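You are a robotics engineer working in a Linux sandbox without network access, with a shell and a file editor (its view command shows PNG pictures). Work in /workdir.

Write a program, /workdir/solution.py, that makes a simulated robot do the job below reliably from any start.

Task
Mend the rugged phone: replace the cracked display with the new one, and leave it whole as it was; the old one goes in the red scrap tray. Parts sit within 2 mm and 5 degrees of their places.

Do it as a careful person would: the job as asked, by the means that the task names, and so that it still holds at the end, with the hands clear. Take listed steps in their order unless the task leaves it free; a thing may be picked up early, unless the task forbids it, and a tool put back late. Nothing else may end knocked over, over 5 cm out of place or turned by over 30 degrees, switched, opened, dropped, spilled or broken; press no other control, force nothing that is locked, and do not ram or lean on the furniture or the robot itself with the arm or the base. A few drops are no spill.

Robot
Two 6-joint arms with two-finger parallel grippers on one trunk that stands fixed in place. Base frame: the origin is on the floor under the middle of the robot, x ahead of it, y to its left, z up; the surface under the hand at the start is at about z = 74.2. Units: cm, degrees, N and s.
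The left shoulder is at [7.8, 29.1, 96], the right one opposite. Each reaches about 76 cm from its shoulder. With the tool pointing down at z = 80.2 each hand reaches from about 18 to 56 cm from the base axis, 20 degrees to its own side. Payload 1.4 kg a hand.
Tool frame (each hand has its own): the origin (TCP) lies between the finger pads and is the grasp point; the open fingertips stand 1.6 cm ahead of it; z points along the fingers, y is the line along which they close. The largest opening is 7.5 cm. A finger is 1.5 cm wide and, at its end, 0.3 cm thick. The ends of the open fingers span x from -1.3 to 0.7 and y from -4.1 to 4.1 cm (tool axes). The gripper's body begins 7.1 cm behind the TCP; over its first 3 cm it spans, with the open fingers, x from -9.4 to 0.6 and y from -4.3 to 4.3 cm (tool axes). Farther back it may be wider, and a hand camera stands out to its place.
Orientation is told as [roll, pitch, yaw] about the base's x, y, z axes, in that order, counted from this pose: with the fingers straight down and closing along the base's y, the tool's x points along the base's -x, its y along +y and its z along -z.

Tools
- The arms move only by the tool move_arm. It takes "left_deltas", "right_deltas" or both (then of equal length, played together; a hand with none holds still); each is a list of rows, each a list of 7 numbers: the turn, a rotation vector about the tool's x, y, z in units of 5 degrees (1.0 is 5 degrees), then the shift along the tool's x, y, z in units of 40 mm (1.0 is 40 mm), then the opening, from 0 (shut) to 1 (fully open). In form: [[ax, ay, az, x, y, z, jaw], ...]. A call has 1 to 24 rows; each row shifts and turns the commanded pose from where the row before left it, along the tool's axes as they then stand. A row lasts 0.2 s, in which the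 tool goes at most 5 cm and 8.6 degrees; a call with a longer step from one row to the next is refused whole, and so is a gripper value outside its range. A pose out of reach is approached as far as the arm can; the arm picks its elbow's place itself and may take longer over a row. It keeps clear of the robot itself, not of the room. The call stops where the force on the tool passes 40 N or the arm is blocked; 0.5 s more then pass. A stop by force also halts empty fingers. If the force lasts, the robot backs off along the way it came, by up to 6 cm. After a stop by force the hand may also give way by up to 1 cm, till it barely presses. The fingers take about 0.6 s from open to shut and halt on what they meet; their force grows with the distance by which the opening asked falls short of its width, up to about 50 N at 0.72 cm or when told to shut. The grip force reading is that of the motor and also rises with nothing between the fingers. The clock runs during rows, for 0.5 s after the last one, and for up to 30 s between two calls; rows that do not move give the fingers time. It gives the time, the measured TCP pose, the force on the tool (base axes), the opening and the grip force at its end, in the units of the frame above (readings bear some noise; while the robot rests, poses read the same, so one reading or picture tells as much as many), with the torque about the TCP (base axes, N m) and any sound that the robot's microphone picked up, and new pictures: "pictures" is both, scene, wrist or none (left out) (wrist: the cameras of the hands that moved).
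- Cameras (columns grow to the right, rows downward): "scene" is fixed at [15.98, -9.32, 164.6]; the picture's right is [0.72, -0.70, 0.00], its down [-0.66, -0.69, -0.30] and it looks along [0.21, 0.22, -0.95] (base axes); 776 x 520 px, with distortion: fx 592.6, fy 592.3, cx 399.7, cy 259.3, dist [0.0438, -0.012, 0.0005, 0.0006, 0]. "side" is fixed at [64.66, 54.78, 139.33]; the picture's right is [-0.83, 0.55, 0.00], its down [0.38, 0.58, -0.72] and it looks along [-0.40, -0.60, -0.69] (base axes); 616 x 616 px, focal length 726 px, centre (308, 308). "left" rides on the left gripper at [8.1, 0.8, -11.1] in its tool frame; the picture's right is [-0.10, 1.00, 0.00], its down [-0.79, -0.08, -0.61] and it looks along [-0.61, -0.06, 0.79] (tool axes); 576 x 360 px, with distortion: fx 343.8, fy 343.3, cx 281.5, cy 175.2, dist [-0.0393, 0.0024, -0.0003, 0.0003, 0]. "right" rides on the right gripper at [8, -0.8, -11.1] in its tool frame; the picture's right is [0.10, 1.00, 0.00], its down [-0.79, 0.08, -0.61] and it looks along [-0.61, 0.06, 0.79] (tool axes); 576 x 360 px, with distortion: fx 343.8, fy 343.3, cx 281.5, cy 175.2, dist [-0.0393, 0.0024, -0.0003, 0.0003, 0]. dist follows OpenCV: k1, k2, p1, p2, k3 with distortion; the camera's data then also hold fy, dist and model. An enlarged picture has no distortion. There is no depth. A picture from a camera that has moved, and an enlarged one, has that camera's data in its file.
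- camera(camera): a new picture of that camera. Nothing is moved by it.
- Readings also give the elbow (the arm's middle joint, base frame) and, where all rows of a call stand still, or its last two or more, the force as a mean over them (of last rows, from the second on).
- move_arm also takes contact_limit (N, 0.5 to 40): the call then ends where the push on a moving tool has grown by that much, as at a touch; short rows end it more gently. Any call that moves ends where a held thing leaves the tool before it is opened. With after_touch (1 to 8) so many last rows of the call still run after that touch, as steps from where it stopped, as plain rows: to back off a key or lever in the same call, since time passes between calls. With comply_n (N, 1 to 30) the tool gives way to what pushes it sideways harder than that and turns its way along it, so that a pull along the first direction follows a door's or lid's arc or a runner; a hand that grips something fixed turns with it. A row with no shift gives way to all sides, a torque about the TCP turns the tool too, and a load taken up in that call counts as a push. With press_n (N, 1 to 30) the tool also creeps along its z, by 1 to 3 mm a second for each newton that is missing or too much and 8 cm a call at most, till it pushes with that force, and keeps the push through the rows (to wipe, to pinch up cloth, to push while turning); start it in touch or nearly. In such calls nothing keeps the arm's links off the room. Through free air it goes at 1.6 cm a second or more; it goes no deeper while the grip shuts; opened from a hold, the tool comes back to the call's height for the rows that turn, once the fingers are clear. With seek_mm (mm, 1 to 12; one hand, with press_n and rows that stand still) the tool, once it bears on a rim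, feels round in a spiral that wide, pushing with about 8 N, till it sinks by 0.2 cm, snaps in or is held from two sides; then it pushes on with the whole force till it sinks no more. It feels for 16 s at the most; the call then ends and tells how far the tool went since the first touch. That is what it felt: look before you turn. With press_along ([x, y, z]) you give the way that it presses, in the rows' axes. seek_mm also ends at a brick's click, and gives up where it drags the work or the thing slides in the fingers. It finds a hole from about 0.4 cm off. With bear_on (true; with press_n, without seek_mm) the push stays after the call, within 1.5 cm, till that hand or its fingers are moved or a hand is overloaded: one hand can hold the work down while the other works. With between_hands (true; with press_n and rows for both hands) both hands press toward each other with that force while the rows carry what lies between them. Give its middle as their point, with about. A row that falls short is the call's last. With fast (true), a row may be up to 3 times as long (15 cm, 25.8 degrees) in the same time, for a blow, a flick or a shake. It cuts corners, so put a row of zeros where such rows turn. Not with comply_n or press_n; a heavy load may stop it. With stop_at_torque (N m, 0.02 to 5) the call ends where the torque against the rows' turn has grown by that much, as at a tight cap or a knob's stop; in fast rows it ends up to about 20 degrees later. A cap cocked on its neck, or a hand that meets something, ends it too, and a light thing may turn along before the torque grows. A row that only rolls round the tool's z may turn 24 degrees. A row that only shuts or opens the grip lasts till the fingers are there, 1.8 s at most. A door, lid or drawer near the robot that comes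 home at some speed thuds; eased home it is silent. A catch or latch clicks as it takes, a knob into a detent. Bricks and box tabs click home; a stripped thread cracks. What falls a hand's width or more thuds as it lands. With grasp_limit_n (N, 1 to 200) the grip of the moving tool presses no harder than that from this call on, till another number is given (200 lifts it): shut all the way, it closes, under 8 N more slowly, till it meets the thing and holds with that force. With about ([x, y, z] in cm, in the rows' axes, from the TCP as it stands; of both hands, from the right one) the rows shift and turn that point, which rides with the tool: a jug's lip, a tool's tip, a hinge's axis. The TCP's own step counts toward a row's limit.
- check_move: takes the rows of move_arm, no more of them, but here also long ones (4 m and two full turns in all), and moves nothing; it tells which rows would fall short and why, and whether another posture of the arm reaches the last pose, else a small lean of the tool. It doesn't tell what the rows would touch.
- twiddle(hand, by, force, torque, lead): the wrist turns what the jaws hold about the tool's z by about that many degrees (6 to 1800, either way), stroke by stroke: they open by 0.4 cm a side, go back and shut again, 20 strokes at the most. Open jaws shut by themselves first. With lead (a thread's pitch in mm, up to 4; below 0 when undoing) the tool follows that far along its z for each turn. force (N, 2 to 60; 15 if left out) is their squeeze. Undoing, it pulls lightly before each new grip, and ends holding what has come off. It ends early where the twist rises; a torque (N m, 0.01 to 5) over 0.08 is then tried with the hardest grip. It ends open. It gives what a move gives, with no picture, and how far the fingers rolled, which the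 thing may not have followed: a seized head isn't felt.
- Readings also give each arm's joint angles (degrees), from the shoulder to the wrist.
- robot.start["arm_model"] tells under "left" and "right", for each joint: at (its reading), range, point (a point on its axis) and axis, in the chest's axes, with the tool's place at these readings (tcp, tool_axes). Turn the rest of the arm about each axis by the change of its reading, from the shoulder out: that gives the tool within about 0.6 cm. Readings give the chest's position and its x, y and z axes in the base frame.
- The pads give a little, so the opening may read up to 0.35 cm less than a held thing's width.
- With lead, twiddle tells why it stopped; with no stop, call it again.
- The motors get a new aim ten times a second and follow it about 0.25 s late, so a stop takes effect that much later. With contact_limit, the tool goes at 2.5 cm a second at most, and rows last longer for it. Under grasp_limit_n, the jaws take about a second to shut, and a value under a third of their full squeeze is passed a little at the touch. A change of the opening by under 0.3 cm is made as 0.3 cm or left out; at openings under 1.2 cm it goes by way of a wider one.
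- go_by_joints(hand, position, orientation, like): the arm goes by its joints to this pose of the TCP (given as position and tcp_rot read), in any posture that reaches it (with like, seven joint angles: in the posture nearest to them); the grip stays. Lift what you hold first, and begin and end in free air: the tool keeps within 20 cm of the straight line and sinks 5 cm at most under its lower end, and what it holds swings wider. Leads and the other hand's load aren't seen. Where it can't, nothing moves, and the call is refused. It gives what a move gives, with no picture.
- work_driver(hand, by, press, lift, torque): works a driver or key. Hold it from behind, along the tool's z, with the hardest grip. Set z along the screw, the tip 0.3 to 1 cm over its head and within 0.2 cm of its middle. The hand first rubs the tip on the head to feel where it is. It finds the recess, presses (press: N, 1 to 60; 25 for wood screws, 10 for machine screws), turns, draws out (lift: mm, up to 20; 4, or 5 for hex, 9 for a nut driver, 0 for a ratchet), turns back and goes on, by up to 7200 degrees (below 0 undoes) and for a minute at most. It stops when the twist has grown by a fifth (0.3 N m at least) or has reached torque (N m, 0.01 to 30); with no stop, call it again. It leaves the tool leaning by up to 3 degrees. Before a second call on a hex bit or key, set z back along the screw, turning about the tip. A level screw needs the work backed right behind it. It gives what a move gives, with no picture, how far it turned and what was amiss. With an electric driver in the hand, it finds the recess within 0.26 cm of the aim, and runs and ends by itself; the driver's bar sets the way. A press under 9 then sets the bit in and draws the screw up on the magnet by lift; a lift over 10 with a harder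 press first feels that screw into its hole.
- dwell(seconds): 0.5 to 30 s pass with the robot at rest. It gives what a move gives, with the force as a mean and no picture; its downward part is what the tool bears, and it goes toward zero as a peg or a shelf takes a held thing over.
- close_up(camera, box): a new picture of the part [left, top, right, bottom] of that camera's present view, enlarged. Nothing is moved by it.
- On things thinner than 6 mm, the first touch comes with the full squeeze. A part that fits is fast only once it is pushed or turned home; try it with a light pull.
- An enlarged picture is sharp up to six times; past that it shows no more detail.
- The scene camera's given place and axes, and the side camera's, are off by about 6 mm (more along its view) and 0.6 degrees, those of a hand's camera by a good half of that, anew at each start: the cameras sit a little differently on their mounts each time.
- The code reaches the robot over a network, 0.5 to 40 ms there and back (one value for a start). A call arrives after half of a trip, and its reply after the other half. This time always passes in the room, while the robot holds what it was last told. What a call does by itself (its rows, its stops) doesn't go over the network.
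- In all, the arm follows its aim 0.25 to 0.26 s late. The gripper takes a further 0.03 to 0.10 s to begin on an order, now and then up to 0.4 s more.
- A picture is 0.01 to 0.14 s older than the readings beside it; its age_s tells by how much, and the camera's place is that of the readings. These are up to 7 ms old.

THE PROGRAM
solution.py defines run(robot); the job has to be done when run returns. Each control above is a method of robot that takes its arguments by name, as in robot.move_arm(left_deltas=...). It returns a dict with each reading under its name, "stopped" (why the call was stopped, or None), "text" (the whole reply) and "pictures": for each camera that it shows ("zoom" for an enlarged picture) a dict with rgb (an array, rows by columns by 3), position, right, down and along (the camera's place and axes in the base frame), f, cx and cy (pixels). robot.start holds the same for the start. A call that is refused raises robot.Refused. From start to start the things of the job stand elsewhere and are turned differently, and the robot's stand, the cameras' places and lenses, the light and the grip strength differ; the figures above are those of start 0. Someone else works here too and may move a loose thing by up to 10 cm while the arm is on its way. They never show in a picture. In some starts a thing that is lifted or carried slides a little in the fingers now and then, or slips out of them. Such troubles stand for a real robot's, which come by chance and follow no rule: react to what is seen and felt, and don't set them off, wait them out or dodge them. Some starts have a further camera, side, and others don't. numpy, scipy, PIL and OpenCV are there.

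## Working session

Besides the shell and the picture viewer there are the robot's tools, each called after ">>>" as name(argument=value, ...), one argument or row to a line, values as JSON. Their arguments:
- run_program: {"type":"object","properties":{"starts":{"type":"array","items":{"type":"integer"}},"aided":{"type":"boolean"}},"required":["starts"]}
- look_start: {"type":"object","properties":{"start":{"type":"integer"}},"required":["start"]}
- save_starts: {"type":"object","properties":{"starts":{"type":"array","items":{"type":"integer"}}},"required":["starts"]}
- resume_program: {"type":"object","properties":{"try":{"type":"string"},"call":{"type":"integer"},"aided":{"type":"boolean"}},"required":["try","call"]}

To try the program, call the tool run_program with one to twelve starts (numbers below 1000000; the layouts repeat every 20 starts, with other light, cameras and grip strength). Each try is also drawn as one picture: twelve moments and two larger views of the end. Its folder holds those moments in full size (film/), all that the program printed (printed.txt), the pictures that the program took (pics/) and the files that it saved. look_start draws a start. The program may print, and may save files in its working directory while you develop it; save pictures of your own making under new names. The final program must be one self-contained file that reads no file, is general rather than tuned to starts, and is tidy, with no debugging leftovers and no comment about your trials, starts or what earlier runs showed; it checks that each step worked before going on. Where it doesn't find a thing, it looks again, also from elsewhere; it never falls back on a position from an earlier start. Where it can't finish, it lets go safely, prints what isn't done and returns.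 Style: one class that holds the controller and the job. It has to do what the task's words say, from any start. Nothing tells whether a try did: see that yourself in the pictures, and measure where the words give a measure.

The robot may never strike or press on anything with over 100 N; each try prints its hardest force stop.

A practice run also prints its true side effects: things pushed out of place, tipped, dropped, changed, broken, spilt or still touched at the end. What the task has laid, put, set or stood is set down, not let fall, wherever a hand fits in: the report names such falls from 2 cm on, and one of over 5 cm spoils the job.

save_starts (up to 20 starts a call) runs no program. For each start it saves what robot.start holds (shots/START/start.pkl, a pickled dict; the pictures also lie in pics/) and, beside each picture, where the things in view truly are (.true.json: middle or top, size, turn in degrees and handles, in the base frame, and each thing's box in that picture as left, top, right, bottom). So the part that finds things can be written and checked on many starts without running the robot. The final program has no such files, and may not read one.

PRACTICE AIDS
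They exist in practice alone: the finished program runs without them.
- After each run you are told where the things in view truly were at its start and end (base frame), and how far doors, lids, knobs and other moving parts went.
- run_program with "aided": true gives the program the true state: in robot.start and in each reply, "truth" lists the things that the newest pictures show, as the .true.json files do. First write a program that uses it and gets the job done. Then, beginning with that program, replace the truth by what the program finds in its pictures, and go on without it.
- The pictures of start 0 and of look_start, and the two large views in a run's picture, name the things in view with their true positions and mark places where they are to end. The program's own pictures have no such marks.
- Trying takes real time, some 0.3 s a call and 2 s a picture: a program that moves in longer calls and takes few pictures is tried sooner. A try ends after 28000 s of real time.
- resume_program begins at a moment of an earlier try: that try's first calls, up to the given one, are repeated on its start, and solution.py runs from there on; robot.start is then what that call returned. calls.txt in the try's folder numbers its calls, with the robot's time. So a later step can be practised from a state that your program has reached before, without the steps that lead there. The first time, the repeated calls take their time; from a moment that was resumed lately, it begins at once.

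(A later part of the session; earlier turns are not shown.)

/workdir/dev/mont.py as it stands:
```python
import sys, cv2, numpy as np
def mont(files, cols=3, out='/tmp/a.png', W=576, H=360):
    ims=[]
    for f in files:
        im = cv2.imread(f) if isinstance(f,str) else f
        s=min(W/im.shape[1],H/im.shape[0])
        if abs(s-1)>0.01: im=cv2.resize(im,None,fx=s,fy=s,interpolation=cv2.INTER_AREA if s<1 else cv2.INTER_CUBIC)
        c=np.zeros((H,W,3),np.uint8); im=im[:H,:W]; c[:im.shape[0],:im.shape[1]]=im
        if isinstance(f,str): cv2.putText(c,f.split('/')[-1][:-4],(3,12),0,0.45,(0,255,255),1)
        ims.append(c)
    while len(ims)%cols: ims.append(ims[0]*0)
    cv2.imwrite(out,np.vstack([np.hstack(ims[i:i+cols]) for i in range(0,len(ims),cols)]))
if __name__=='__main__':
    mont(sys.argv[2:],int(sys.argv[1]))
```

```bash
cd /workdir; sed -n 430,830p dev/p2.py
```

```text
            axes = turn(z=yaw)
            footprint = (np.abs((GRID[:101, :101] - GRID[50, 50]) @ axes[:2, :2]) < half).all(-1)
            fits = share_of(bare & (self.ground(points + 1.5 * margin * axes[:, 0], .6) < BENCH + 1.5)) > .9999
            places, crowding = points[::3, ::3][fits], share_of(ways)[fits]
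            order = np.argsort(np.linalg.norm(places[:, :2] - near, axis=1) + 30 * np.sqrt(np.abs(crowding)))
            rooms += [flat(*place, yaw) for place in places[order]]
        return rooms + [self.spot[name]] if name in self.spot else rooms

    def find_room(self, hand, name, near, usable):
        """The nearest usable room, a tight one if need be; looks over more of the mat while there is none."""
        for _ in itertools.chain([None], self.vantages(hand, near)):
            for T in self.rooms(name, near, 1) + self.rooms(name, near, .4):
                if usable(T):
                    return T
        raise RuntimeError('there is no room on the mat')

    def strength(self, q):
        """The hardest push on the phone that the soft right arm can give in this posture."""
        T = forward(self.arm['right'], q)
        give = np.linalg.norm(gap(pushing(self.arm['right'], q, 10 * downward(T)), T)[:3])
        return min(MOST_PUSH, 10 * MOST_GIVE / give)

    def plan_pull(self, name):
        """A grasp on a snap fit and a way in for the holding hand, with room between the hands and force to spare."""
        def merit(choice, along):
            grasp, way = grasp_pose(name, choice[0], along), holding_way(body, *choice[1:])
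            holder, worker = [extents(T, shut) for T in way], extents(part @ grasp, gripping)
            room = min(clearance(holder[2][6:], others) - .3, clearance(holder[2], pulled) + .8,
                       clearance(holder[0], base) - 2.2)
            apart = min(clearance(extent, worker) - spare for extent, spare in zip(holder, (1.2, 0, 0)))
            value = min(apart, 2.2) + min(apart - 1, 0) + min(room, 1.5) + 2 * min(room - .7, 0)
            if min(apart, room) < 0:
                return value - 20
            q, bend = self.posture('right', way[2]), min(self.bend('left', T @ grasp) for T in places)
            if q is None or not bend:
                return value - 10
            leeway = min(q[2] - 38, np.abs(q[:, None] - self.arm['right']['range']).min(), 18)
            spare = self.strength(q) - holding_force(PARTS[name]['seat'][0, 3] + along, choice[1])
            return value + (.35 + .1 * self.attempt) * min(spare, 1.5) + .08 * leeway + .05 * min(bend, 52)

        def most_lean(along):
            grasps = ((lean, part @ grasp_pose(name, lean, along)) for lean in range(31, 0, -2))
            return next((lean for lean, T in grasps
                         if self.bend('left', T) and self.can_reach('left', pose([-.4 * self.attempt, 0, 0]) @ T)), 0)

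        body, part = self.where('body'), self.where(name)
        leans = {along: most_lean(along) for along in PARTS[name]['pull_at']}
        places = [part] + [self.where(each) for each in ['reserve'] if name == 'bezel' and each in self.things]
        shut, gripping = hand_pieces('right', 0), hand_pieces('left', width_of(name))
        pulled = extents(part, [np.r_[piece, piece + [0, 0, .7]] for piece in pieces_of(name)])
        others = np.concatenate([extents(body, SURROUNDINGS)] + [extents(self.where(each), box_of(each)) for each in self.things])
        base, plans, rng = extents(np.eye(4), ROBOT_BASE), [], np.random.default_rng(self.attempt)
        for enough in (6.5, 5.5, 3):
            for along, spin in itertools.product(filter(leans.get, leans), ((-115, -45), (45, 115))):
                result = differential_evolution(lambda choice: -merit(choice, along), [(0, leans[along]), *HOLD_CHOICES, spin],
                                                maxiter=28, popsize=7, polish=False, seed=rng)
                grasp, way = grasp_pose(name, result.x[0], along), holding_way(body, *result.x[1:])
                if self.can_go(left=[self.as_read('left', part @ grasp)] * 4, right=[self.aim['right']] + way):
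                    plans.append((-result.fun, grasp, way))
            if plans and max(plan[0] for plan in plans) > enough:
                return max(plans, key=lambda plan: plan[0])[1:]
        raise RuntimeError(f'there is no way to hold the phone down beside the {name}')

    # ------------------------------------------------------------ looking

    def picture(self, camera, box=None):
        if box:
            view = make_view(self.robot.close_up(camera=camera, box=box)['pictures']['zoom'])
        else:
            view = make_view(self.robot.camera(camera=camera)['pictures'][camera])
        if camera in HOME:
            self.in_camera.setdefault(camera, inv(view['pose']) @ self.reading(camera))
        return dict(view, camera=camera)

    def scene(self, view):
        """All known things as a scene whose root is a picture's camera."""
        scene, camera = {name: dict(thing) for name, thing in self.things.items()}, view['camera']
        for hand in HOME:
            scene[hand] = dict(on='bench', pose=self.tool(hand), shape=hand_shape(hand, self.opening(hand), .6))
        if camera not in HOME:
            return dict(scene, bench=dict(on='camera', pose=inv(view['pose'])))
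        scene[camera] = dict(on='camera', pose=self.in_camera[camera], shape=hand_shape(camera, self.opening(camera), .15))
        return dict(scene, slack=dict(on=camera, pose=np.eye(4)), bench=dict(on='slack', pose=inv(self.tool(camera))))

    def match(self, view, names, spreads, search=0, least=.6):
        """Track these things in a picture; if enough of their edges match, keep the result and give their share."""
        scene, hand = self.scene(view), view['camera']
        for name in {*self.on(hand), *self.astray} - set(names):
            scene[name]['shape'] = [dict(solid, material=FINGER) for solid in scene[name]['shape']]
        share = track(view, scene, names, spreads, search)
        if share < least:
            return 0
        if 'slack' in spreads:
            truly, read = inv(scene['slack']['pose'] @ scene['bench']['pose']), self.reckoned(hand)
            self.bias[hand] = (truly[:3, 3] - read[:3, 3], read[:3, :3].T @ truly[:3, :3])
        for name in set(spreads) & set(self.things):
            self.things[name]['pose'] = scene[name]['pose']
        return share

    def locate(self, view, names, spread, search=0, least=.6):
        """Match a thing, with what it carries, in any of its looks; a stray part also in any way that it may lie."""
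        name = names[0]
        thing, results = self.things[name], []
        looks = sorted(THINGS[name]['looks'], key=lambda shape: shape is not thing['shape'])
        starts = [thing['pose']] + (self.resting(name) if search and name in self.astray else [])
        for start, shape in itertools.product(starts, looks):
            self.things[name] = dict(thing, pose=start, shape=shape)
            results.append((self.match(view, names, {name: spread}, search, least), self.things[name]))
            if results[-1][0] > (.85 if name in self.astray else 0):
                break
        share, self.things[name] = max(results, key=lambda result: result[0])
        return share

    def match_phone(self, view, search=0, loose=None):
        """Correct a hand's bias by the phone; the left hand also follows the body's play in the fixture."""
        spreads = dict(slack=np.array([1, 1, 1, 3, 3, 3]) * (.22 + .7 * search ** .5))
        if view['camera'] == 'left':
            spreads['body'] = [.02, .02, 1e-3, 1e-2, 1e-2, .15]
        if loose:
            spreads[loose] = PARTS[loose].get('sway', (.1, .1, .05, .5, .5, 1))
        found = self.match(view, ['fixture', 'body'] + self.on('body'), spreads, search)
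        play = np.array([.1, .1, 0, 0, 0, .8])
        self.things['body']['pose'] = twist(np.clip(gap(self.things['body']['pose'], np.eye(4)), -play, play))
        return found

    def see_phone(self, hand, box, search=0, loose=None):
        view = self.picture(hand, box)
        if not (self.match_phone(view, search, loose) or self.match_phone(view, search + 1.8, loose)):
            raise RuntimeError(f'the phone does not look as expected to the {hand} hand')
        return view

    def see(self, hand, name, search=0):
        """Correct a thing's pose by a close picture; says whether it is there."""
        box = THINGS[name].get('view', LONG_VIEW)
        if self.things[name]['on'] == 'body':
            view = self.see_phone(hand, box, search, None if name in self.snapped else name)
            return (self.locate(view, [name], STILL, least=.4)
                    or self.locate(view, [name], [.5, .5, .3, 4, 4, 8], 1.2, .7))
        view, tilt = self.picture(hand, box), .3 if THINGS[name]['size'][0] < 1 else 1.
        if name in self.astray:
            tilt = 10 if search else 4
            self.match_phone(view, search)
        spread = [1, 1, .5, tilt, tilt, 5] if search else [.2, .2, .15, tilt / 2, tilt / 2, 1.5]
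        return self.locate(view, [name], spread, search)

    def map_mat(self, view):
        """Note where a picture shows bare mat. The arms may hide it from the scene camera."""
        tone, known = overhead(view, self.scene(view), BENCH)
        mat = cv2.medianBlur((resemblance(tone, SHADE) > .4).astype(np.uint8), 7) > 0
        self.free = np.where(~grown(known != MAT, .6) & (mat | (view['camera'] in HOME)), mat, self.free)

    def vantages(self, hand, near):
        """Wide pictures of the bench from one place after another, beginning with those best for this point."""
        side, middle = 1 if hand == 'left' else -1, self.where('fixture')[1, 3]
        places = [pose([x, middle + side * y, 90], DOWN) for x in (25, 35) for y in (-13, 1, 15, 29)]
        places.sort(key=lambda T: np.linalg.norm(T[:2, 3] + [5, 0] - near))
        for T in [None] + [T for T in places if self.bend(hand, T)]:
            for each in HOME:
                if T is None or each != hand:
                    self.go_home(each)
            if T is not None:
                self.travel(hand, T)
            view = self.picture('scene' if T is None else hand)
            self.map_mat(view)
            yield view

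    def seek(self, hand, name, foot=0):
        """Search the bench for a thing whose foot is about so high, with what it carries.
        A stray part that is to go on the phone counts as found once the left hand has seen it from close by."""
        def not_its_twin():
            return all(np.linalg.norm(gap(self.where(name), self.where(twin))[:2]) > 1.5 for twin in twins)

        last, wanted = self.where(name), name in self.astray and name != 'cracked display'
        names = [name] + self.on(name) + [part for base in self.on(name) for part in self.on(base)]
        length, width, height = THINGS[name]['size']
        twins = [each for each in self.things if each != name and THINGS[each]['looks'] is THINGS[name]['looks']]
        self.put(name, 'bench', np.eye(4))
        template = from_above({each: self.things[each] for each in names}, np.hypot(length, width) + 1.5)
        self.put(name, 'bench', last)
        for view in self.vantages(hand, last[:2, 3]):
            others = {key: node for key, node in self.scene(view).items() if key not in names}
            places = best_places(template, *overhead(view, others, BENCH + foot + .8 * height))
            for x, y, yaw in places + [(*last[:2, 3], heading(last))] * (name in self.astray):
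                self.put(name, 'bench', flat(x, y, BENCH + foot, yaw))
                if self.confirm(view, names) and not_its_twin() and (not wanted or self.inspect(name)):
                    return
            self.put(name, 'bench', last)
        raise RuntimeError(f'the {name} is nowhere to be seen')

    def inspect(self, name):
        """Look at a stray part from just above it, if the left hand can get there."""
        T = self.lowered(name, flat(*self.where(name)[:3, 3], heading(self.where(name))))
        grasp, merit = self.best_grasp('left', name, T)
        above = rise(PARTS[name]['size'][2] + 2.5) @ T @ grasp
        self.go_home('right')
        if not (merit and self.can_reach('left', above)):
            return 0
        self.grip('left', PARTS[name]['opening'])
        self.travel('left', above)
        return self.see('left', name, 2)

    def confirm(self, view, names):
        """Check a thing's supposed place in an enlarged picture, and refine it."""
        def along_sight(T, height):
            return pose(eye + (T[:3, 3] - eye) * (height - eye[2]) / (T[2, 3] - eye[2]), T[:3, :3])

        name, guess = names[0], self.where(names[0])
        length, width, height = THINGS[name]['size']
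        uv = pixels(view, apply(placed(self.scene(view), name), corners(span(length + 2), span(width + 2), (0, height))))
        half = np.minimum(np.array([1.6, 1]) * (np.ptp(uv, axis=0) / [3.2, 2]).max(), view['size'] / 2)
        middle = np.clip(uv.mean(0), half, view['size'] - half)
        view = self.picture(view['camera'], [int(v) for v in (*middle - half, *middle + half)])
        eye, tilt = inv(placed(self.scene(view), 'bench'))[:3, 3], 2
        if name in self.astray:
            tilt = 6
            self.put(name, 'bench', along_sight(guess, self.resting(name)[0][2, 3]))
            self.put(name, 'bench', self.resting(name)[0])
        if not self.locate(view, names, [1, 1, 1, tilt, tilt, 8], 1.5):
            return False
        T = self.where(name)
        if name in self.astray:
            self.things[name]['pose'] = along_sight(T, self.lowered(name, along_sight(T, guess[2, 3]))[2, 3])
        else:
            self.put(name, 'bench', along_sight(flat(*T[:3, 3], heading(T)), guess[2, 3]))
        return True

    def calibrate(self, hand):
        """Find the fingers in the hand's own camera, over bare mat."""
        def above(T):
            return T @ pose([-3, 0, 4.6], DOWN)

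        near = self.where('fixture')[:2, 3] + [-8 + 4 * self.attempt, 12 if hand == 'left' else -11]
        self.travel(hand, above(self.find_room(hand, 'grey bumper', near, lambda T: self.bend(hand, above(T)))))
        self.grip(hand, 5.3)
        view = self.picture(hand, CLOSE_VIEW)
        scene = {hand: dict(on='camera', pose=inv(view['pose']) @ self.reading(hand))}
        priors = {hand: (scene[hand]['pose'], np.array([.5, .5, .5, .3, .3, .3]))}
        points, tangents = finger_outline(self.opening(hand))
        for reach in (40, 12, 7, 4, 3):
            S = project_edges(view, scene[hand]['pose'], points, tangents)
            S.update(name=np.full(len(points), hand), a=np.full(len(points), FINGER), b=np.full(len(points), MAT))
            if reach > 12:
                shifts = [find_shifts(view, chosen(S, side * points[:, 1] > 0), np.eye(3), 1.1)[0] for side in (1, -1)]
                seen, quality = pixels(view, S['at'] + np.repeat(shifts, len(points) // 2, 0)), np.ones(len(points))
            else:
                seen, quality = find_edges(view, S, reach)
            miss = adjust(view, scene, priors, S, seen, 2 * quality, min(8, max(1, reach / 3)))
        if ((quality > .2) & (np.abs(miss) < 1.3)).mean() < .75:
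            raise RuntimeError(f'the {hand} fingers do not show clearly')
        self.in_camera[hand] = scene[hand]['pose']

    # ------------------------------------------------------------ taking and laying down

    def holds(self, hand, name):
        return -.5 < self.opening(hand) - width_of(name) < .15

    def grasp(self, hand, name, grasp):
        """Bring the open fingers down beside a part, steering by its picture, and shut them on it.
        They go higher where they meet something wider, and lower where they meet nothing."""
        def over(height):
            return self.where(name) @ rise(height) @ grasp

        part, stray = PARTS[name], name in self.astray
        opening = width_of(name) + .6 if stray else part['opening']
        self.grip(hand, opening)
        self.travel(hand, over(part['size'][2] + 2))
        self.expect(hand, name, 2)
        self.glide(hand, over(part['size'][2] + .6), step=.7)
        self.expect(hand, name, .6)
        sunk = np.clip((self.resting(name)[0] - self.where(name))[2, 3], 0, .3) if stray else 0
        room = self.finger_room(name, over(sunk)) if stray else 0
        height = -np.clip(room, part['tips'] - part['size'][2] + .2, part['tips'] - .05) * stray
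        if room + height > -.15:
            self.settle(hand, over(part['size'][2] + .3), ROUGH, 6)
            self.glide(hand, over(height + .03), step=.3)
        for again in range(5) if room + height > -.15 else ():
            self.settle(hand, over(height), [.12, .12, .06, 1, 1, 1.5], 6)
            self.expect(hand, name)
            self.settle(hand, over(height), [.25, .2, .06, 2, 2, 3], 8)
            self.relax(hand)
            if not again and not self.within(hand, over(height), [.3, .3, .12, 3, 3, 4]):
                continue
            self.grip(hand, width_of(name) - 1.1)
            if self.holds(hand, name):
                if self.things[name]['on'] == 'bench' and not stray:
                    self.spot[name] = self.where(name)
                x, _, z, roll, pitch, _ = gap(grasp @ inv(self.tool(hand)) @ self.where(name), np.eye(4))
                self.put(name, hand, self.tool(hand) @ inv(grasp) @ twist(np.array([x, 0, z, roll, pitch, 0])))
                return
            height += .08 if self.opening(hand) > width_of(name) else -.15
            self.grip(hand, opening)
        if stray:
            self.drag(hand, name)
        raise RuntimeError(f'the fingers did not get hold of the {name}')

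    def drag(self, hand, name):
        """Draw a stray part toward lower ground: a wide one under the shut fingertips,
        a narrow one pinched by its long sides where the ground beside them is lowest."""
        def merit(touch):
            tips = apply(touch, corners(span(.6), np.linspace(-.5, .5, 5) * opening, [1.6]))
            return min(self.bend(hand, touch), 50) - 10 * opening * (self.ground(tips, .3, pieces_of, name).max() - BENCH)

        T, (length, width, height) = self.lowered(name, self.where(name)), PARTS[name]['size']
        around = apply(T, underside([corners(span(length), span(width + 1.5), [0])]))
        shifts = [turn(z=bearing)[:, 0] * 4.5 for bearing in range(0, 360, 15)]
        shift = min(shifts, key=lambda shift: (self.ground(around + shift * 2 / 3, 0, but=name) ** 2).sum())
        if length < 1:
            opening, depth, points, yaws = 4., .9, corners([0], (0, -1.3, 1.3), [0]), heading(T) + np.array(span(90))
        else:
            opening, depth, points, yaws = 0., 2.4, [[PARTS[name].get('drag_at', 0), 0, height]], [0]
        touch = max((pose(point, turn(z=yaw) @ turn(y=-lean) @ DOWN) @ rise(-1.6)
                     for point in apply(T, points) for yaw in yaws for lean in (0, 15, 30)), key=merit)
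        self.lift(hand, 3)
        self.grip(hand, opening)
        self.travel(hand, rise(2) @ touch)
        self.glide(hand, rise(-depth) @ touch, step=.4)
        self.grip(hand, 0)
        self.glide(hand, pose(shift) @ rise(-depth) @ touch, step=.4)
        self.relax(hand)
        self.grip(hand, opening)
        self.lift(hand, 4)

    def expect(self, hand, name, search=0):
        """Make sure that a thing is about where it was; if not, have the step begin anew."""
        if self.see(hand, name, search):
            return
        if name == 'tray':
            self.seek(hand, name)
        elif name not in self.snapped:
            self.lose(name)
        raise RuntimeError(f'the {name} was not where it had been')

    def lose(self, name):
        T = self.where(name)
        self.put(name, 'bench', self.lowered(name, flat(*T[:3, 3], heading(T))))
        self.astray.add(name)

    def take(self, hand, name, destination):
        """Pick up a loose part with a grasp that also suits its destination; a stray one where there is room."""
        if self.things[name]['on'] == hand:
            return
        T, stray = self.where(name), name in self.astray
        alongs = [None] + [0, -2, 2, -4, 4] * (stray and PARTS[name]['size'][0] > 4)
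        options = [(merit + 100 * min(self.finger_room(name, T @ grasp), 0) * stray - 2 * rank, grasp)
                   for rank, along in enumerate(alongs) for grasp, merit in self.grasps(hand, name, T, destination, along=along)
                   if merit]
        for _, grasp in sorted(options, key=lambda option: -option[0]):
            if self.can_reach(hand, T @ grasp):
                self.grasp(hand, name, grasp)
                return self.lift(hand, 1.3, .4)
        if self.things[name]['on'] == 'bench':
            self.astray.add(name)
        raise RuntimeError(f'the {name} is out of reach')

    def lay(self, hand, name, T):
        """Set the held part down at T, let go and see that it lies there."""
        goal = T @ inv(self.things[name]['pose'])
        self.travel(hand, rise(1.2) @ goal)
        self.glide(hand, rise(-.7) @ goal, step=.3)
        self.relax(hand)
        self.put(name, 'bench', flat(*self.where(name)[:2, 3], T[2, 3], heading(self.where(name))))
        self.astray.discard(name)
        self.grip(hand, PARTS[name]['opening'])
        self.lift(hand, PARTS[name]['size'][2] + 2)
        self.expect(hand, name, 1.3)

    def park(self, hand, name, near, suits):
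        """Lay the held part on the nearest free mat that suits."""
        def usable(T):
            bend = min(self.bend(hand, pose(shift) @ T @ held) for shift in ([0, 0, 0], [-1, 0, -1.5]))
            return bend > 42 and suits(T) and self.can_reach(hand, T @ held)

        held = inv(self.things[name]['pose'])
        for _ in range(4):
            T = self.find_room(hand, name, near, usable)
            self.travel(hand, rise(3) @ T @ held)
            self.map_mat(self.picture(hand))
            if any(np.allclose(T, room) for room in self.rooms(name, near, .1)):
                return self.lay(hand, name, T)
        raise RuntimeError(f'there is no room for the {name}')

    # ------------------------------------------------------------ snap fits

    def rehearse(self, way):
        """Learn the right hand's bias on its way in, before the left hand hides the phone from it."""
        self.grip('right', 0)
        self.way_out = way[:1]
        for T, step, search in zip(way, (3, 1.5), (6, 1.2)):
            self.glide('right', T, step=step)
            self.see_phone('right', LONG_VIEW, search)
        self.stop_holding()

    def hold_down(self, way):
        """Press the phone into its fixture with the tips of the shut right hand."""
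        back, over, touch = way
        self.way_out = [back]
        self.glide('right', back, step=3)
        self.set_aim('right', self.aim['right'])
        self.glide('right', over, step=1.5)
        self.settle('right', over, [.25, .25, .4, 2, 2, 2], 4)
        self.way_out = [self.tool('right'), back]
```

```bash
cd /workdir; sed -n 830,1220p dev/p2.py
```

```text
        self.way_out = [self.tool('right'), back]
        self.glide('right', rise(-1.) @ touch, step=.5)
        q = self.joints('right')
        aims = [pushing(self.arm['right'], q, force * downward(touch)) for force in np.linspace(2, self.strength(q), 8)]
        while aims and not self.can_go(right=aims):
            aims.pop()
        if self.part in self.snapped:
            self.command('right', aims)

    def stop_holding(self):
        """Draw the right hand back; after a trouble by a way farther from the left arm."""
        if self.way_out:
            aside = pose([0, -min(self.attempt, 3), 0])
            self.relax('right')
            self.glide('right', *[aside @ T for T in self.way_out], step=1.2)
            self.way_out = []
            self.glide('right', HOME['right'], step=3)
            self.set_aim('right', self.aim['right'])

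    def pull_off(self, name):
        """Pull a snap fit off the phone, which the other hand holds down."""
        for hand in HOME:
            self.go_home(hand)
        grasp, way = self.plan_pull(name)
        self.rehearse(way)
        self.grasp('left', name, grasp)
        self.hold_down(way)
        start = self.tool('left')
        for height in (.7, 1.2, 1.8, 2.5, 3.5):
            if name in self.snapped and self.tool('left')[2, 3] < start[2, 3] + .6:
                self.glide('left', rise(height) @ start, step=.25)
        if name in self.snapped and not (self.tool('left')[2, 3] > start[2, 3] + .6 and self.phone_lies_flat()):
            self.glide('left', rise(-.2) @ start, step=.25)
            raise RuntimeError(f'the {name} did not come off')
        if name == 'bezel':     # it springs up and pivots in the fingers; the phone levels it again
            self.glide('left', rise(.4) @ start, step=.3)
        self.stop_holding()
        self.glide('left', rise(2) @ start, step=.4)
        self.snapped.discard(name)
        self.see_fit(name, 1)

    def phone_lies_flat(self):
        view = self.see_phone('left', LONG_VIEW, .6)
        return self.match(view, ['body'] + self.on('body'), dict(body=STILL), least=.75)

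    def press(self, name, most):
        """Push down harder and harder until the part snaps in."""
        q = self.joints('left')
        for force in range(8, most + 1, 4):
            if name not in self.snapped:
                self.command('left', [pushing(self.arm['left'], q, [0, 0, -force])] * 2)
        self.relax('left')

    def press_home(self, name):
        """Press on a snap fit that lies on its seat, with a fingertip on either side of its middle."""
        def over(height):
            return rise(height) @ self.seat(name) @ touch

        part = PARTS[name]
        grasp, _ = self.best_grasp('left', name, self.seat(name) @ pose([-part['along'], 0, 0]))
        touch = pose([-part['along'], 0, part['size'][2] - part['tips']]) @ grasp
        self.grip('left', 5.)
        self.travel('left', over(1.8))
        self.see_phone('left', LONG_VIEW, 1.2)
        self.glide('left', over(.7), step=.5)
        self.settle('left', stepped(over(.1), self.slant('left') * .5), [.2, .07, .2, 1, 1, 1])
        self.lower('left', over(-.1)[2, 3])
        self.press(name, 32)
        self.lift('left', 2)

    # ------------------------------------------------------------ fitting

    def measure_hold(self, name):
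        """See how the part sits in the left hand, over the bare place that it came from."""
        above = rise(1.3) @ self.spot[name] @ inv(self.things[name]['pose'])
        if np.linalg.norm(gap(above, self.tool('left'))[:3]) > 2:
            self.travel('left', above)
        self.put(name, 'left', self.where(name))
        self.felt = False
        view = self.picture('left', PARTS[name]['view'])
        if not (self.match(view, [name], {name: [.2, .05, .2, .3, .3, .3]}, .4, .65)
                or self.match(view, [name], {name: [.5, .1, .5, 1, 8, 1]}, 1.2, .6 - .04 * self.attempt)):
            raise RuntimeError(f'the {name} does not show clearly in the hand')

    def see_fit(self, name, search=0):
        """See the phone, and whether the part that is held over it has slid or even pivoted in the fingers."""
        view = self.see_phone('left', PARTS[name]['view'], search)
        self.things[name]['shape'] = PARTS[name]['looks'][PARTS[name].get('aloft', 0)]
        kept, depth = self.match(view, [name], {name: STILL}, least=0), .02 if 'perch' in PARTS[name] else .4
        if any(self.match(view, [name], {name: [.4, .05, depth, .5, pivot, .5]}, .8, max(.75, kept + .2))
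               for pivot, poor in ((.5, .75), (5, .55)) if kept < poor):
            self.felt = False

    def feel(self, name):
        """A picture tells little of how far off the held part is: rest it beside its seat, on the pegs or on a rail."""
        aside, height = PARTS[name]['perch']
        self.lower('left', self.align(name, (0, aside), FINE * [2, 1.5, 2, 2, 2, 2]) + height - .6)
        self.see_fit(name)
        eye, part = self.tool('left') @ inv(self.in_camera['left']), self.where(name)
        line = (part @ mark_of(name) - eye)[:3, 3]
        self.things[name]['pose'] = inv(self.tool('left')) @ pose(line * (height - self.off_seat(name)[2]) / line[2]) @ part
        self.felt = True

    def align(self, name, shift, tolerance=FINE):
        """Bring the held part to where lowering it by the shoulder will take it into its seat, shifted
        so. Gives the tool's height for the seated part."""
        def over(height):
            entering = rise(entry) @ self.seat(name) @ pose([*shift, 0]) @ inv(self.things[name]['pose'])
            return stepped(entering, self.slant('left') * (height - entry))

        entry = PARTS[name]['entry']
        self.glide('left', over(entry + .55), step=.5)
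        for _ in range(5):
            self.settle('left', over(entry + .45), tolerance)
            self.see_fit(name)
            if self.within('left', over(entry + .45), 1.4 * tolerance):
                break
        return over(0)[2, 3]

    def fit(self, name):
        """Bring the held part into its seat; where it rides on something, try a little aside."""
        part = PARTS[name]
        above = rise(part['entry'] + 1.2) @ self.seat(name) @ inv(self.things[name]['pose'])
        if not self.bend('left', above):
            raise RuntimeError(f'the {name} is askew in the fingers')
        self.travel('left', above)
        self.see_fit(name, 1.5)
        for steps in ((0, 0), (0, 0), (1, 0), (-1, 0), (0, -1), (0, 1), (2, 0), (-2, 0)):
            shift = np.multiply(steps, min(.07, .7 * part['play'][0])) + [part.get('lead', 0), 0]
            if (self.hook_on if 'bumper' in name else self.set_in)(name, shift):
                return
        self.misfits += 1
        raise RuntimeError(f'the {name} does not go into its seat')

    def set_in(self, name, shift):
        """Lower a part until it or the fingers rest, and see whether it is in its seat."""
        if 'perch' in PARTS[name] and not self.felt:
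            self.feel(name)
        self.lower('left', self.align(name, shift) - (.5 if name in BRACKETS else .3))
        self.see_fit(name)
        self.felt &= -.15 < self.off_seat(name)[2] < .48
        room = self.finger_room(name, self.seat(name) @ inv(self.things[name]['pose']))
        held_up = np.clip(-room, 0, .1) if 'display' in name else 0
        return self.sits(name, held_up) and (self.felt or 'perch' not in PARTS[name])

    def hook_on(self, name, shift):
        """Lower a bumper beyond the phone's end, draw it against that end and press it on.
        If it stays high it rides on the bezel, where a push would tip the phone."""
        end = np.sign(PARTS[name]['seat'][0, 3])
        self.grip('left', width_of(name) - 1.1, 50)
        self.lower('left', self.align(name, shift + [.35 * end, 0]) + .5)
        for height in (min(self.off_seat(name)[2] - .05, .35), -.1):
            self.glide('left', self.seat(name) @ pose([-.2 * end, 0, height]) @ inv(self.things[name]['pose']), step=.2)
        if self.off_seat(name)[2] < .45:
            self.press(name, 28)
        return name in self.snapped

    def sits(self, name, held_up=0):
        x, y, z, _, _, yaw = self.off_seat(name)
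        return ([abs(x), abs(y), z - held_up, abs(yaw)] < np.multiply(PARTS[name]['play'], 1 + self.misfits / 5)).all()

    def hover(self, name, along=None):
        """Bring the left hand to where it has a good view of a part's seat."""
        self.travel('left', rise(2.2) @ self.seat(name) @ self.best_grasp('left', name, self.seat(name), along=along)[0])

    def seen_seated(self, name, search=.8):
        """See whether a part sits; the display at both ends, as it looks much the same with one of them lifted."""
        self.expect('left', name, search)
        if 'display' in name and self.sits(name):
            self.hover(name, 5)
            self.expect('left', name, search)
        return self.sits(name) and (name not in BRACKETS or self.pegs_show(name))

    def pegs_show(self, name):
        """A bracket that leans on the pegs has much the same outline as one that sits, but dark holes."""
        view, patch = self.picture('left', CLOSE_VIEW), underside([corners(span(.1), span(.1), [.39])], .04)
        points = apply(placed(self.scene(view), name), patch + np.array([[[0, y, 0]] for y in (0, 1.59, -1.59)]))
        top, *holes = read_at(view['rgb'], pixels(view, points)).min(-1).mean(1)
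        return min(holes) > .26 * top

    def check_seat(self, name):
        if not self.seen_seated(name):
            self.misfits += 1
            raise RuntimeError(f'the {name} does not sit in its seat')

    def still_sits(self, name):
        if name not in self.on('body'):
            return False
        self.grip('left', PARTS[name]['opening'])
        self.hover(name)
        return self.seen_seated(name, 1.5)

    # ------------------------------------------------------------ the job's steps

    def find_phone(self):
        self.put('fixture', 'bench', flat(42, 8, BENCH, 0))
        self.put('body', 'fixture', self.where('fixture'))
        for name in list(PARTS)[:-1]:
            self.put(name, 'body', self.seat(name))
        self.seek('left', 'fixture')

    def find_others(self):
        phone = self.where('fixture')
        self.put('worktop', 'bench', phone)
        self.put('tray', 'bench', phone @ pose([0, -20, 0]))
        self.seek('right', 'tray')
        self.put('new display', 'bench', phone @ pose([0, 15, 0]))
        self.seek('left', 'new display', 1.1)
        self.spot['new display'] = self.where('new display')
        self.put('rest', 'bench', rise(-1.1) @ self.where('new display'))

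    def get_bearings(self, hand):
        display = self.where('cracked display')
        self.travel(hand, rise(6) @ display @ self.best_grasp(hand, 'cracked display', display)[0])
        self.see_phone(hand, LONG_VIEW, 5)

    def get_ready(self, hand):
        self.calibrate(hand)
        if hand == 'left':
            self.get_bearings(hand)
        else:
            self.go_home(hand)

    def turn_to(self, name):
        """Begin work on a part. If it has strayed, find it; it may have fallen just about into its seat."""
        self.part = name
        if not self.on('right'):
            self.go_home('right')
        if name in self.astray and self.things[name]['on'] == 'bench':
            self.seek('left' if self.where(name)[1, 3] > 0 else 'right', name, 1)
            if (np.abs(self.off_seat(name)) < [.5, .5, .6, 5, 5, 4]).all():
                self.put(name, 'body', self.where(name))
                self.astray.discard(name)

    def parking(self, name):
        """Where a part that is to go back on had best wait, and a test of whether it can be fetched from a place."""
        least = min(48, self.best_grasp('left', name, self.seat(name))[1] - 2)
        near = apply(self.where('fixture'), [PARTS[name]['seat'][0, 3] / 2, 11, 0])[:2]
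        return near, lambda T: self.best_grasp('left', name, T, pose([-2, 0, 0]) @ T, self.seat(name))[1] > least

    def keep_room(self):
        grasp, _ = self.plan_pull('bezel')
        near, suits = self.parking('bezel')
        room = self.find_room('left', 'bezel', near, lambda T: suits(T) and self.bend('left', T @ grasp) > 45)
        self.put('reserve', 'bench', room)

    def remove(self, name):
        """Take a part off the phone, or from wherever it has strayed, and lay it on the mat."""
        self.turn_to(name)
        if name in SNAP_FITS and not self.attempt:      # a stray pop is no proof that it is loose
            self.snapped.add(name)
        if name in self.snapped:
            self.pull_off(name)
        elif self.things[name]['on'] == 'bench' and name not in self.astray:
            return
        self.set_aside(name)

    def set_aside(self, name):
        self.take('left', name, self.where(name))
        if name == 'bezel':
            self.things.pop('reserve', None)
        self.park('left', name, *self.parking(name))

    def scrap(self, name):
        """Lay the old display in the tray; if no hand reaches both, pass it on by way of the mat."""
        def in_tray():
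            return self.where('tray') @ rise(.4)

        def merit(hand, *places):
            return self.best_grasp(hand, name, *places)[1]

        self.turn_to(name)
        for _ in range(3):
            outline = np.abs(apply(inv(in_tray()) @ self.where(name), box_of(name)[0]))
            if self.things[name]['on'] == 'bench' and (outline < [7.9, 5.4, 1.2]).all():
                return self.go_home('right')
            hand, other = sorted(HOME, reverse=True, key=lambda hand: (
                name in self.on(hand), merit(hand, self.where(name), in_tray()), merit(hand, self.where(name))))
            self.go_home(other)
            if hand == 'right' and self.bias[hand] is NO_BIAS and self.things[name]['on'] == 'body':
                self.get_bearings(hand)
            self.take(hand, name, in_tray() if merit(hand, self.where(name), in_tray()) else self.where(name))
            held = inv(self.things[name]['pose'])
            if self.bend(hand, rise(4) @ in_tray() @ held):
                self.travel(hand, rise(3.2) @ in_tray() @ held)
                self.expect(hand, 'tray', 2.5)
                self.lay(hand, name, in_tray())
            else:
                self.park(hand, name, (32, 0), lambda T: merit(other, T, in_tray()))
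        raise RuntimeError('the tray is out of reach')

    def mount(self, name):
        """Put a part on the phone. After a trouble with the bezel, see to the brackets under it first."""
        self.turn_to(name)
        recheck = name == 'bezel' and self.attempt and name not in self.snapped
        if recheck and name in self.on('body') or name in self.astray or name in self.on('left'):
            self.set_aside(name)
        for bracket in BRACKETS if recheck else ():
            if not self.still_sits(bracket):
                self.mount(bracket)
                self.part = name
        self.refasten(name)
        if name not in SNAP_FITS and self.still_sits(name):
            return
        if name in BRACKETS and name in self.on('body'):      # it may lean; the mat levels it
            self.set_aside(name)
        if name not in self.snapped:
            self.take('left', name, self.seat(name))
            self.measure_hold(name)
            self.fit(name)
            self.relax('left')
            self.put(name, 'body', self.seat(name))
            self.grip('left', PARTS[name]['opening'])
            self.lift('left', 2)
        if name in SNAP_FITS and name not in self.snapped:
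            self.check_seat(name)
            self.press_home(name)
        if name in self.snapped:
            self.put(name, 'body', self.seat(name))
        elif name in SNAP_FITS:
            raise RuntimeError(f'the {name} did not snap in')
        self.check_seat(name)
        self.refasten(name)

    def refasten(self, name):
        """Press home again what sprang loose while this part was being fitted."""
        for self.part in SNAP_FITS[:SNAP_FITS.index(name)] if name in SNAP_FITS else ():
            if self.part not in self.snapped:
                self.press_home(self.part)
                self.snapped.add(self.part)
        self.part = name

    def recover(self):
        """After a trouble: note what was lost from the fingers, and get the hands into free air."""
        for hand in HOME:
            for name in self.on(hand):
                if name in self.snapped:
                    self.put(name, 'body', self.seat(name))
                    self.grip(hand, PARTS[name]['opening'])
                elif not self.holds(hand, name):
                    self.lose(name)
        self.stop_holding()
        for hand in HOME:
            self.relax(hand)
            low = BENCH + 9 - self.tool(hand)[2, 3]
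            if low > 0 and not self.on(hand):
                self.lift(hand, low)

    def persist(self, step, *arguments):
        """Do a step, trying again after troubles; says whether it got done."""
        self.misfits = 0
        for self.attempt in range(9):
            try:
                if self.attempt:
                    self.recover()
                step(*arguments)
                return True
            except (RuntimeError, self.robot.Refused) as trouble:
                print(f'Trouble: {trouble}.')
        return False

    def withdraw(self):
        """Lay down whatever is held, if need be where it came from, and clear the hands away."""
        self.recover()
        for hand in HOME:
            for name in self.on(hand):
                if name in self.spot or self.attempt > 1:
                    self.lay(hand, name, self.spot.get(name, self.seat(name)))
                else:
                    self.park(hand, name, self.where(name)[:2, 3], lambda T: True)
            self.go_home(hand)

    def steps(self):
        steps = [('find the phone', self.find_phone), ('find the tray and the new display', self.find_others)]
        steps += [(f'set up the {hand} camera', self.get_ready, hand) for hand in ('right', 'left')]
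        steps += [('find room for the bezel', self.keep_room)]
        steps += [(f'take off the {name}', self.remove, name) for name in list(PARTS)[:-2]]
        steps += [('lay the cracked display in the tray', self.scrap, 'cracked display')]
        return steps + [(f'fit the {name}', self.mount, name) for name in list(PARTS)[::-1] if name != 'cracked display']

    def mend(self):
        steps = self.steps()
        while steps and self.persist(*steps[0][1:]):
            steps.pop(0)
        self.persist(self.withdraw)
        print('Not done: ' + ', '.join(step[0] for step in steps) + '.' if steps else 'The phone is mended.')


def run(robot):
    Mender(robot).mend()
```

```bash
cd /workdir; rm -f /tmp/a.png; python3 dev/dv.py 69:146 2 2 334 338 343 | tail; grep -v " see " runs/069_start146/dev.txt | awk -F'[][]' '$2>=305 && $2<=360' | cut -c1-220 | head -70; cat dev/harness.py
```

```text
[305]   lower new display [-0.03  0.   -0.01 -0.56  0.58  0.17]
[306]   sits new display True [ 0.01 -0.03  0.05 -0.55  0.47  0.11] [0.] TRUE [38.0, 9.5, 76.9] [76.6, 77.1] t1
[310]   sits new display True [ 0.03 -0.02 -0.    0.   -0.    0.04] [] TRUE [38.0, 9.5, 76.8] [76.6, 77.1] t0
[313]   sits new display True [ 0.01 -0.01 -0.    0.   -0.    0.09] [] TRUE [38.0, 9.5, 76.8] [76.6, 77.1] t0
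[313] =====  far bracket t=441
[318]   lose far bracket [42.   33.12 74.2  -0.  ]
[318] TROUBLE in expect the far bracket was not where it had been
[325]    TRUTH far bracket [41.9, 41.1, 74.3] yaw -69.0 tilt 4
[325]    TRUTH far bracket [35.9, 44.3, 74.2] yaw -104.0 tilt 0
[326]    TRUTH far bracket [41.9, 41.1, 74.3] yaw -69.0 tilt 4
[326]    TRUTH far bracket [35.9, 44.3, 74.2] yaw -104.0 tilt 0
[327]    TRUTH far bracket [41.9, 41.1, 74.3] yaw -69.0 tilt 4
[327]    TRUTH far bracket [35.9, 44.3, 74.2] yaw -104.0 tilt 0
[328]    TRUTH far bracket [41.9, 41.1, 74.3] yaw -69.0 tilt 4
[328]    TRUTH far bracket [35.9, 44.3, 74.2] yaw -104.0 tilt 0
[329]    TRUTH far bracket [41.9, 41.1, 74.3] yaw -69.0 tilt 4
[329]    TRUTH far bracket [35.9, 44.3, 74.2] yaw -104.0 tilt 0
[333]    TRUTH far bracket [41.9, 41.1, 74.3] yaw -69.0 tilt 4
[333]    TRUTH far bracket [35.9, 44.3, 74.2] yaw -104.0 tilt 0
[334]    TRUTH far bracket [41.9, 41.1, 74.3] yaw -69.0 tilt 4
[334]    TRUTH far bracket [35.9, 44.3, 74.2] yaw -104.0 tilt 0
[338]    TRUTH far bracket [41.9, 41.1, 74.3] yaw -69.0 tilt 4
[338]    TRUTH far bracket [35.9, 44.3, 74.2] yaw -104.0 tilt 0
[338]   inspect far bracket 0.69 [ 35.72  44.56  74.05 -14.47]
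[338]   seek far bracket [ 35.72  44.56  74.05 -14.47] tilt [1.28 1.95]
[343]    TRUTH far bracket [41.9, 41.1, 74.3] yaw -69.0 tilt 4
[343]    TRUTH far bracket [35.9, 44.3, 74.2] yaw -104.0 tilt 0
[343]   lose far bracket [ 35.72  44.56  74.2  -14.47]
[343] TROUBLE in expect the far bracket was not where it had been
[350]    TRUTH far bracket [41.9, 41.1, 74.3] yaw -69.0 tilt 4
[350]    TRUTH far bracket [35.9, 44.3, 74.2] yaw -104.0 tilt 0
[351]    TRUTH far bracket [41.9, 41.1, 74.3] yaw -69.0 tilt 4
[351]    TRUTH far bracket [35.9, 44.3, 74.2] yaw -104.0 tilt 0
[352]    TRUTH far bracket [41.9, 41.1, 74.3] yaw -69.0 tilt 4
[352]    TRUTH far bracket [35.9, 44.3, 74.2] yaw -104.0 tilt 0
[353]    TRUTH far bracket [41.9, 41.1, 74.3] yaw -69.0 tilt 4
[353]    TRUTH far bracket [35.9, 44.3, 74.2] yaw -104.0 tilt 0
[354]    TRUTH far bracket [41.9, 41.1, 74.3] yaw -69.0 tilt 4
[354]    TRUTH far bracket [35.9, 44.3, 74.2] yaw -104.0 tilt 0
[359]    TRUTH far bracket [41.9, 41.1, 74.3] yaw -69.0 tilt 4
[359]    TRUTH far bracket [35.9, 44.3, 74.2] yaw -104.0 tilt 0
[359]   inspect far bracket 0.72 [ 35.75  44.55  74.19 -14.11]
[359]   seek far bracket [ 35.75  44.55  74.19 -14.11] tilt [2.12 7.65]

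# ---- development harness
import pickle, os, time as _time, traceback
np.set_printoptions(precision=2,suppress=True,linewidth=170)
class Proxy:
    def __init__(s,robot,n0=0): s._r=robot; s.n=n0; s.start=robot.start; s.Refused=robot.Refused; s.log=[]; s.pic=None; s.truth=[]
    def __getattr__(s,k):
        f=getattr(s._r,k)
        def g(**kw):
            s.n+=1; cut=k=='move_arm' and inject(kw); r=f(**kw)
            if cut: r=dict(r,stopped='INJECTED DROP')
            if 'truth' in r: s.truth=r['truth']
            if k=='close_up' and 'truth' in r and PROXY[1].astray: tell_truth(r['truth'])
            if k in('camera','close_up'):
                p=r['pictures']['zoom' if k=='close_up' else kw['camera']]; cv2.imwrite(f'v{s.n:04d}.png',p['rgb'][:,:,::-1]); s.pic=(s.n,kw['camera'],{a:b for a,b in p.items() if a!='rgb'})
            elif k!='check_move':
                s.log.append(dict(n=s.n,kw=kw,rep={a:b for a,b in r.items() if a not in('pictures','truth','text')}))
                if 'heard' in r['text']: note('HEARD',r['text'].split('heard:')[1].strip()[:60])
                if r['stopped']: note('STOPPED',r['stopped'])
                if 'out of reach' in r['text']: note('REACH',r['text'].split('out of reach')[1][20:170])
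            elif 'would fall short' in r['text']: note('CHECK',r['text'][:200].replace('\n',' '))
            return r
        return g
DROP=dict(on=False,seed=0,at=None,only=None)
def inject(kw):
    m=PROXY[1]
    for h in HOME:
        if h+'_deltas' in kw and DROP['at'] is not None and m.on(h) and m.on(h)[0] not in m.snapped and len(kw[h+'_deltas'])>3:
            n=m.on(h)[0]; rows=kw[h+'_deltas']; T=m.aim[h]; off=inv(m.reading(h))@m.where(n); d=lambda T:np.linalg.norm((T@off)[:2,3]-m.seat(n)[:2,3])
            d0=d(m.reading(h)); ds=[]
            for row in rows: T=T@twist(np.r_[np.array(row[3:6])*4,np.array(row[:3])*5]); ds.append(d(T))
            hit=[i for i,x in enumerate(ds) if (x-DROP['at'])*(d0-DROP['at'])<0 and abs(ds[-1]-d0)>3 or DROP['at']<0 and d0<1 and i==2 and m.where(n)[2,3]>m.seat(n)[2,3]+(.9 if n in SNAP_FITS else -1)]
            if hit:
                i=max(hit[0]-1,0); del rows[i+3:]
                for row in rows[i:]: row[6]=min(1,(width_of(n)+.6)/7.5)
                note('DROP',n,f"at {DROP['at']:.1f}"); DROP['at']=None; return True
def truth_of(m,n):
    ts=[t for t in m.robot.truth if ('bracket' if 'bracket' in n else n) in t['name']]
    if not ts: return ''
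    t=min(ts,key=lambda t:np.linalg.norm(np.array(t['centre'][:2])-m.where(n)[:2,3])); return f"TRUE {t['centre']} {t['foot_top_z']} t{t['tilt']}"
def tell_truth(truth):
    m=PROXY[1]; key={'cracked display':'cracked','new display':'new display','bezel':'bezel'}
    things=truth if isinstance(truth,list) else truth.get('things',[])
    for n in m.astray:
        for t in things:
            if key.get(n,n.split()[1] if 'bracket' in n else n) in t.get('name',''):
                s=f"{t.get('centre')} yaw {t.get('yaw')} tilt {t.get('tilt')}"
                if DROP.get(n)!=s: DROP[n]=s; note('   TRUTH',n,s)
_track=track; TRACKS=[]; PROXY=[]; LOG=open('dev.txt','w')
def note(*a): print(f'[{PROXY[0].n}]',*a,file=LOG,flush=True)
def strip(scene): return {k:dict(on=v['on'],pose=v['pose'],w=None) for k,v in scene.items()}
def track(view,scene,names,spreads,search=0):
    before=strip(scene); r=_track(view,scene,names,spreads,search); m=PROXY[1]
    TRACKS.append(dict(looks={k:[i for i,l in enumerate(THINGS[k]['looks']) if l is t['shape']] for k,t in m.things.items()},astray=set(m.astray),pic=PROXY[0].pic,before=before,after=strip(scene),names=names,spreads=spreads,search=search,r=r,w={h:m.opening(h) for h in m.arm}))
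    note('   see',view['camera'][0],names[0][:7],f's{search:g}',f'{r:.2f}',*[f"{k[:5]}{gap(inv(before[k]['pose'])@scene[k]['pose'],np.eye(4))}" for k in spreads if k!='body' and spreads[k][0]>.01]); return r
def snapshot(m):
    pickle.dump({k:v for k,v in m.__dict__.items() if k not in('robot','reply','arm','steps')},open(f'state{m.robot.n:04d}.pkl','wb'))
def wrap(name,after=None):
    f=getattr(Mender,name)
    def g(m,*a,**k):
        n=m.robot.n
        try: r=f(m,*a,**k)
        except RuntimeError as e:
            if not hasattr(e,'told'): note('TROUBLE in',name,e); e.told=1
            raise
        if after:
            s=after(m,r,*a)
            if s: note(' ',name,s)
        return r
    setattr(Mender,name,g)
def xyh(T): return np.array([*T[:3,3],heading(T)])
wrap('grasp',lambda m,r,h,n,G:f"{n} w={m.opening(h)} lean {np.degrees(np.arcsin(G[0,2])):.0f} held {gap(G@m.things[n]['pose'],np.eye(4))}")
wrap('grip',lambda m,r,h,o,*a:f'w={m.opening(h)}' if m.part and 0<o<width_of(m.part)-.9 and not m.holds(h,m.part) else '')
wrap('lay',lambda m,r,h,n,T:f'{n} {xyh(T)} -> {xyh(m.where(n))}')
wrap('seek',lambda m,r,h,n,*a:f'{n} {xyh(m.where(n))} tilt {Rotation.from_matrix(m.where(n)[:3,:3]).as_euler("xyz",degrees=True)[:2]}')
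wrap('drag',lambda m,r,h,n:n)
wrap('lose',lambda m,r,n:f'{n} {xyh(m.where(n))}')
wrap('calibrate',lambda m,r,h:f'{h} {m.in_camera[h][:3,3]}')
wrap('hold_down',lambda m,r,w:f"tip {apply(inv(m.where('body'))@m.tool('right'),[0,0,1.6])} want {apply(inv(m.where('body'))@w[2],[0,0,1.6])} F {m.reply['right_ft_force']}")
wrap('lower',lambda m,r,h,z:' '.join(f'{n} {m.off_seat(n)}' for n in m.on(h)))
wrap('sits',lambda m,r,n,*a:f'{n} {r} {m.off_seat(n)} {np.array(a)} {truth_of(m,n)}')
wrap('feel',lambda m,r,n:f'{n} {m.off_seat(n)} hold {m.things[n]["pose"][:3,3]} {truth_of(m,n)}')
wrap('align',lambda m,r,n,s,*a:f"{n} {s} -> {m.off_seat(n)[:2]-m.slant('left')[:2]*(m.off_seat(n)[2]-PARTS[n]['entry'])}")
wrap('press',lambda m,r,n,f:f"{n} {n in m.snapped} {m.off_seat(n)}")
wrap('measure_hold',lambda m,r,n:f"{n} {gap(m.things[n]['pose'],np.eye(4))[:3]}")
wrap('plan_pull',lambda m,r,n:f"{n} at {r[0][0,3]:.1f} lean {np.degrees(np.arcsin(r[0][0,2])):.0f} hold {apply(inv(m.where('body'))@r[1][2],[0,0,1.6])[0]:.1f} strength {m.strength(m.posture('right',r[1][2])):.1f} q {m.posture('right',r[1][2]).round()} apart {clearance(extents(r[1][2],hand_pieces('right',0)),extents(m.where(n)@r[0],hand_pieces('left',6.5))):.1f}")
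for _n in('command','glide','see_phone','expect','find_room','pull_off','check_seat','fit','park','take','mount','remove'): wrap(_n)
_persist=Mender.persist
def persist(m,step,*a):
    snapshot(m); note('=====',step.__name__ if step.__name__!='g' else '',*a,f't={m.reply["time_s"]:.0f}'); n=m.robot.n
    if STOP and STOP(step,a,m): raise SystemExit
    if DROP['on'] and a and a[0] in PARTS and (not DROP['only'] or any(k in a[0] for k in DROP['only'])):
        rng=np.random.default_rng([DROP['seed'],int(abs(m.where('tray')[0,3])*1000),list(PARTS).index(a[0]),len(m.on('body')),a[0] in m.on('body')]); DROP['at']=rng.uniform(-1,21 if 'crack' in a[0] else 10)
    else: DROP['at']=None
    r=_persist(m,step,*a); print(n,*a,'ok' if r else 'FAILED',m.attempt or '',end='; '); return r
Mender.persist=persist; STOP=None
def begin(robot,state=None,n0=0):
    if state: n0=int(state[-8:-4])
    p=Proxy(robot,n0); m=Mender(p); PROXY[:]=[p,m]
    if state:
        m.__dict__.update(pickle.load(open('/workdir/runs/'+state,'rb')))
        for k,t in m.things.items(): t['shape']=THINGS[k]['looks'][THINGS[k].get('seated',0) if t['on']=='body' else 0]
    return m
def finish(m): pickle.dump(dict(calls=m.robot.log,tracks=TRACKS),open('log.pkl','wb'))
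def run(robot,state=None,first=None):
    m=begin(robot,state)
    if first:
        steps=m.steps(); i=[k for k,s in enumerate(steps) if first in s[0]][0]; m.steps=lambda:steps[i:]
    try: m.mend()
    except SystemExit: pass
    finally: finish(m); print('calls',m.robot.n,'t',m.reply['time_s'])
wrap('inspect',lambda m,r,n:f'{n} {r:.2f} {xyh(m.where(n))}')
OFF={}
_park=Mender.park
def park(m,hand,name,near,suits):
    if name not in OFF: return _park(m,hand,name,near,suits)
    x,dy,yaw=OFF.pop(name); T=flat(x,m.where('fixture')[1,3]+dy,BENCH-.1,yaw)
    try: m.lay(hand,name,T)
    except RuntimeError as e: note('OFFMAT lay',e); m.astray.discard(name)
    m.put(name,'bench',flat(x,T[1,3]-8,BENCH,0)); m.spot[name]=m.where(name); note('OFFMAT',name,xyh(T))
Mender.park=park
```

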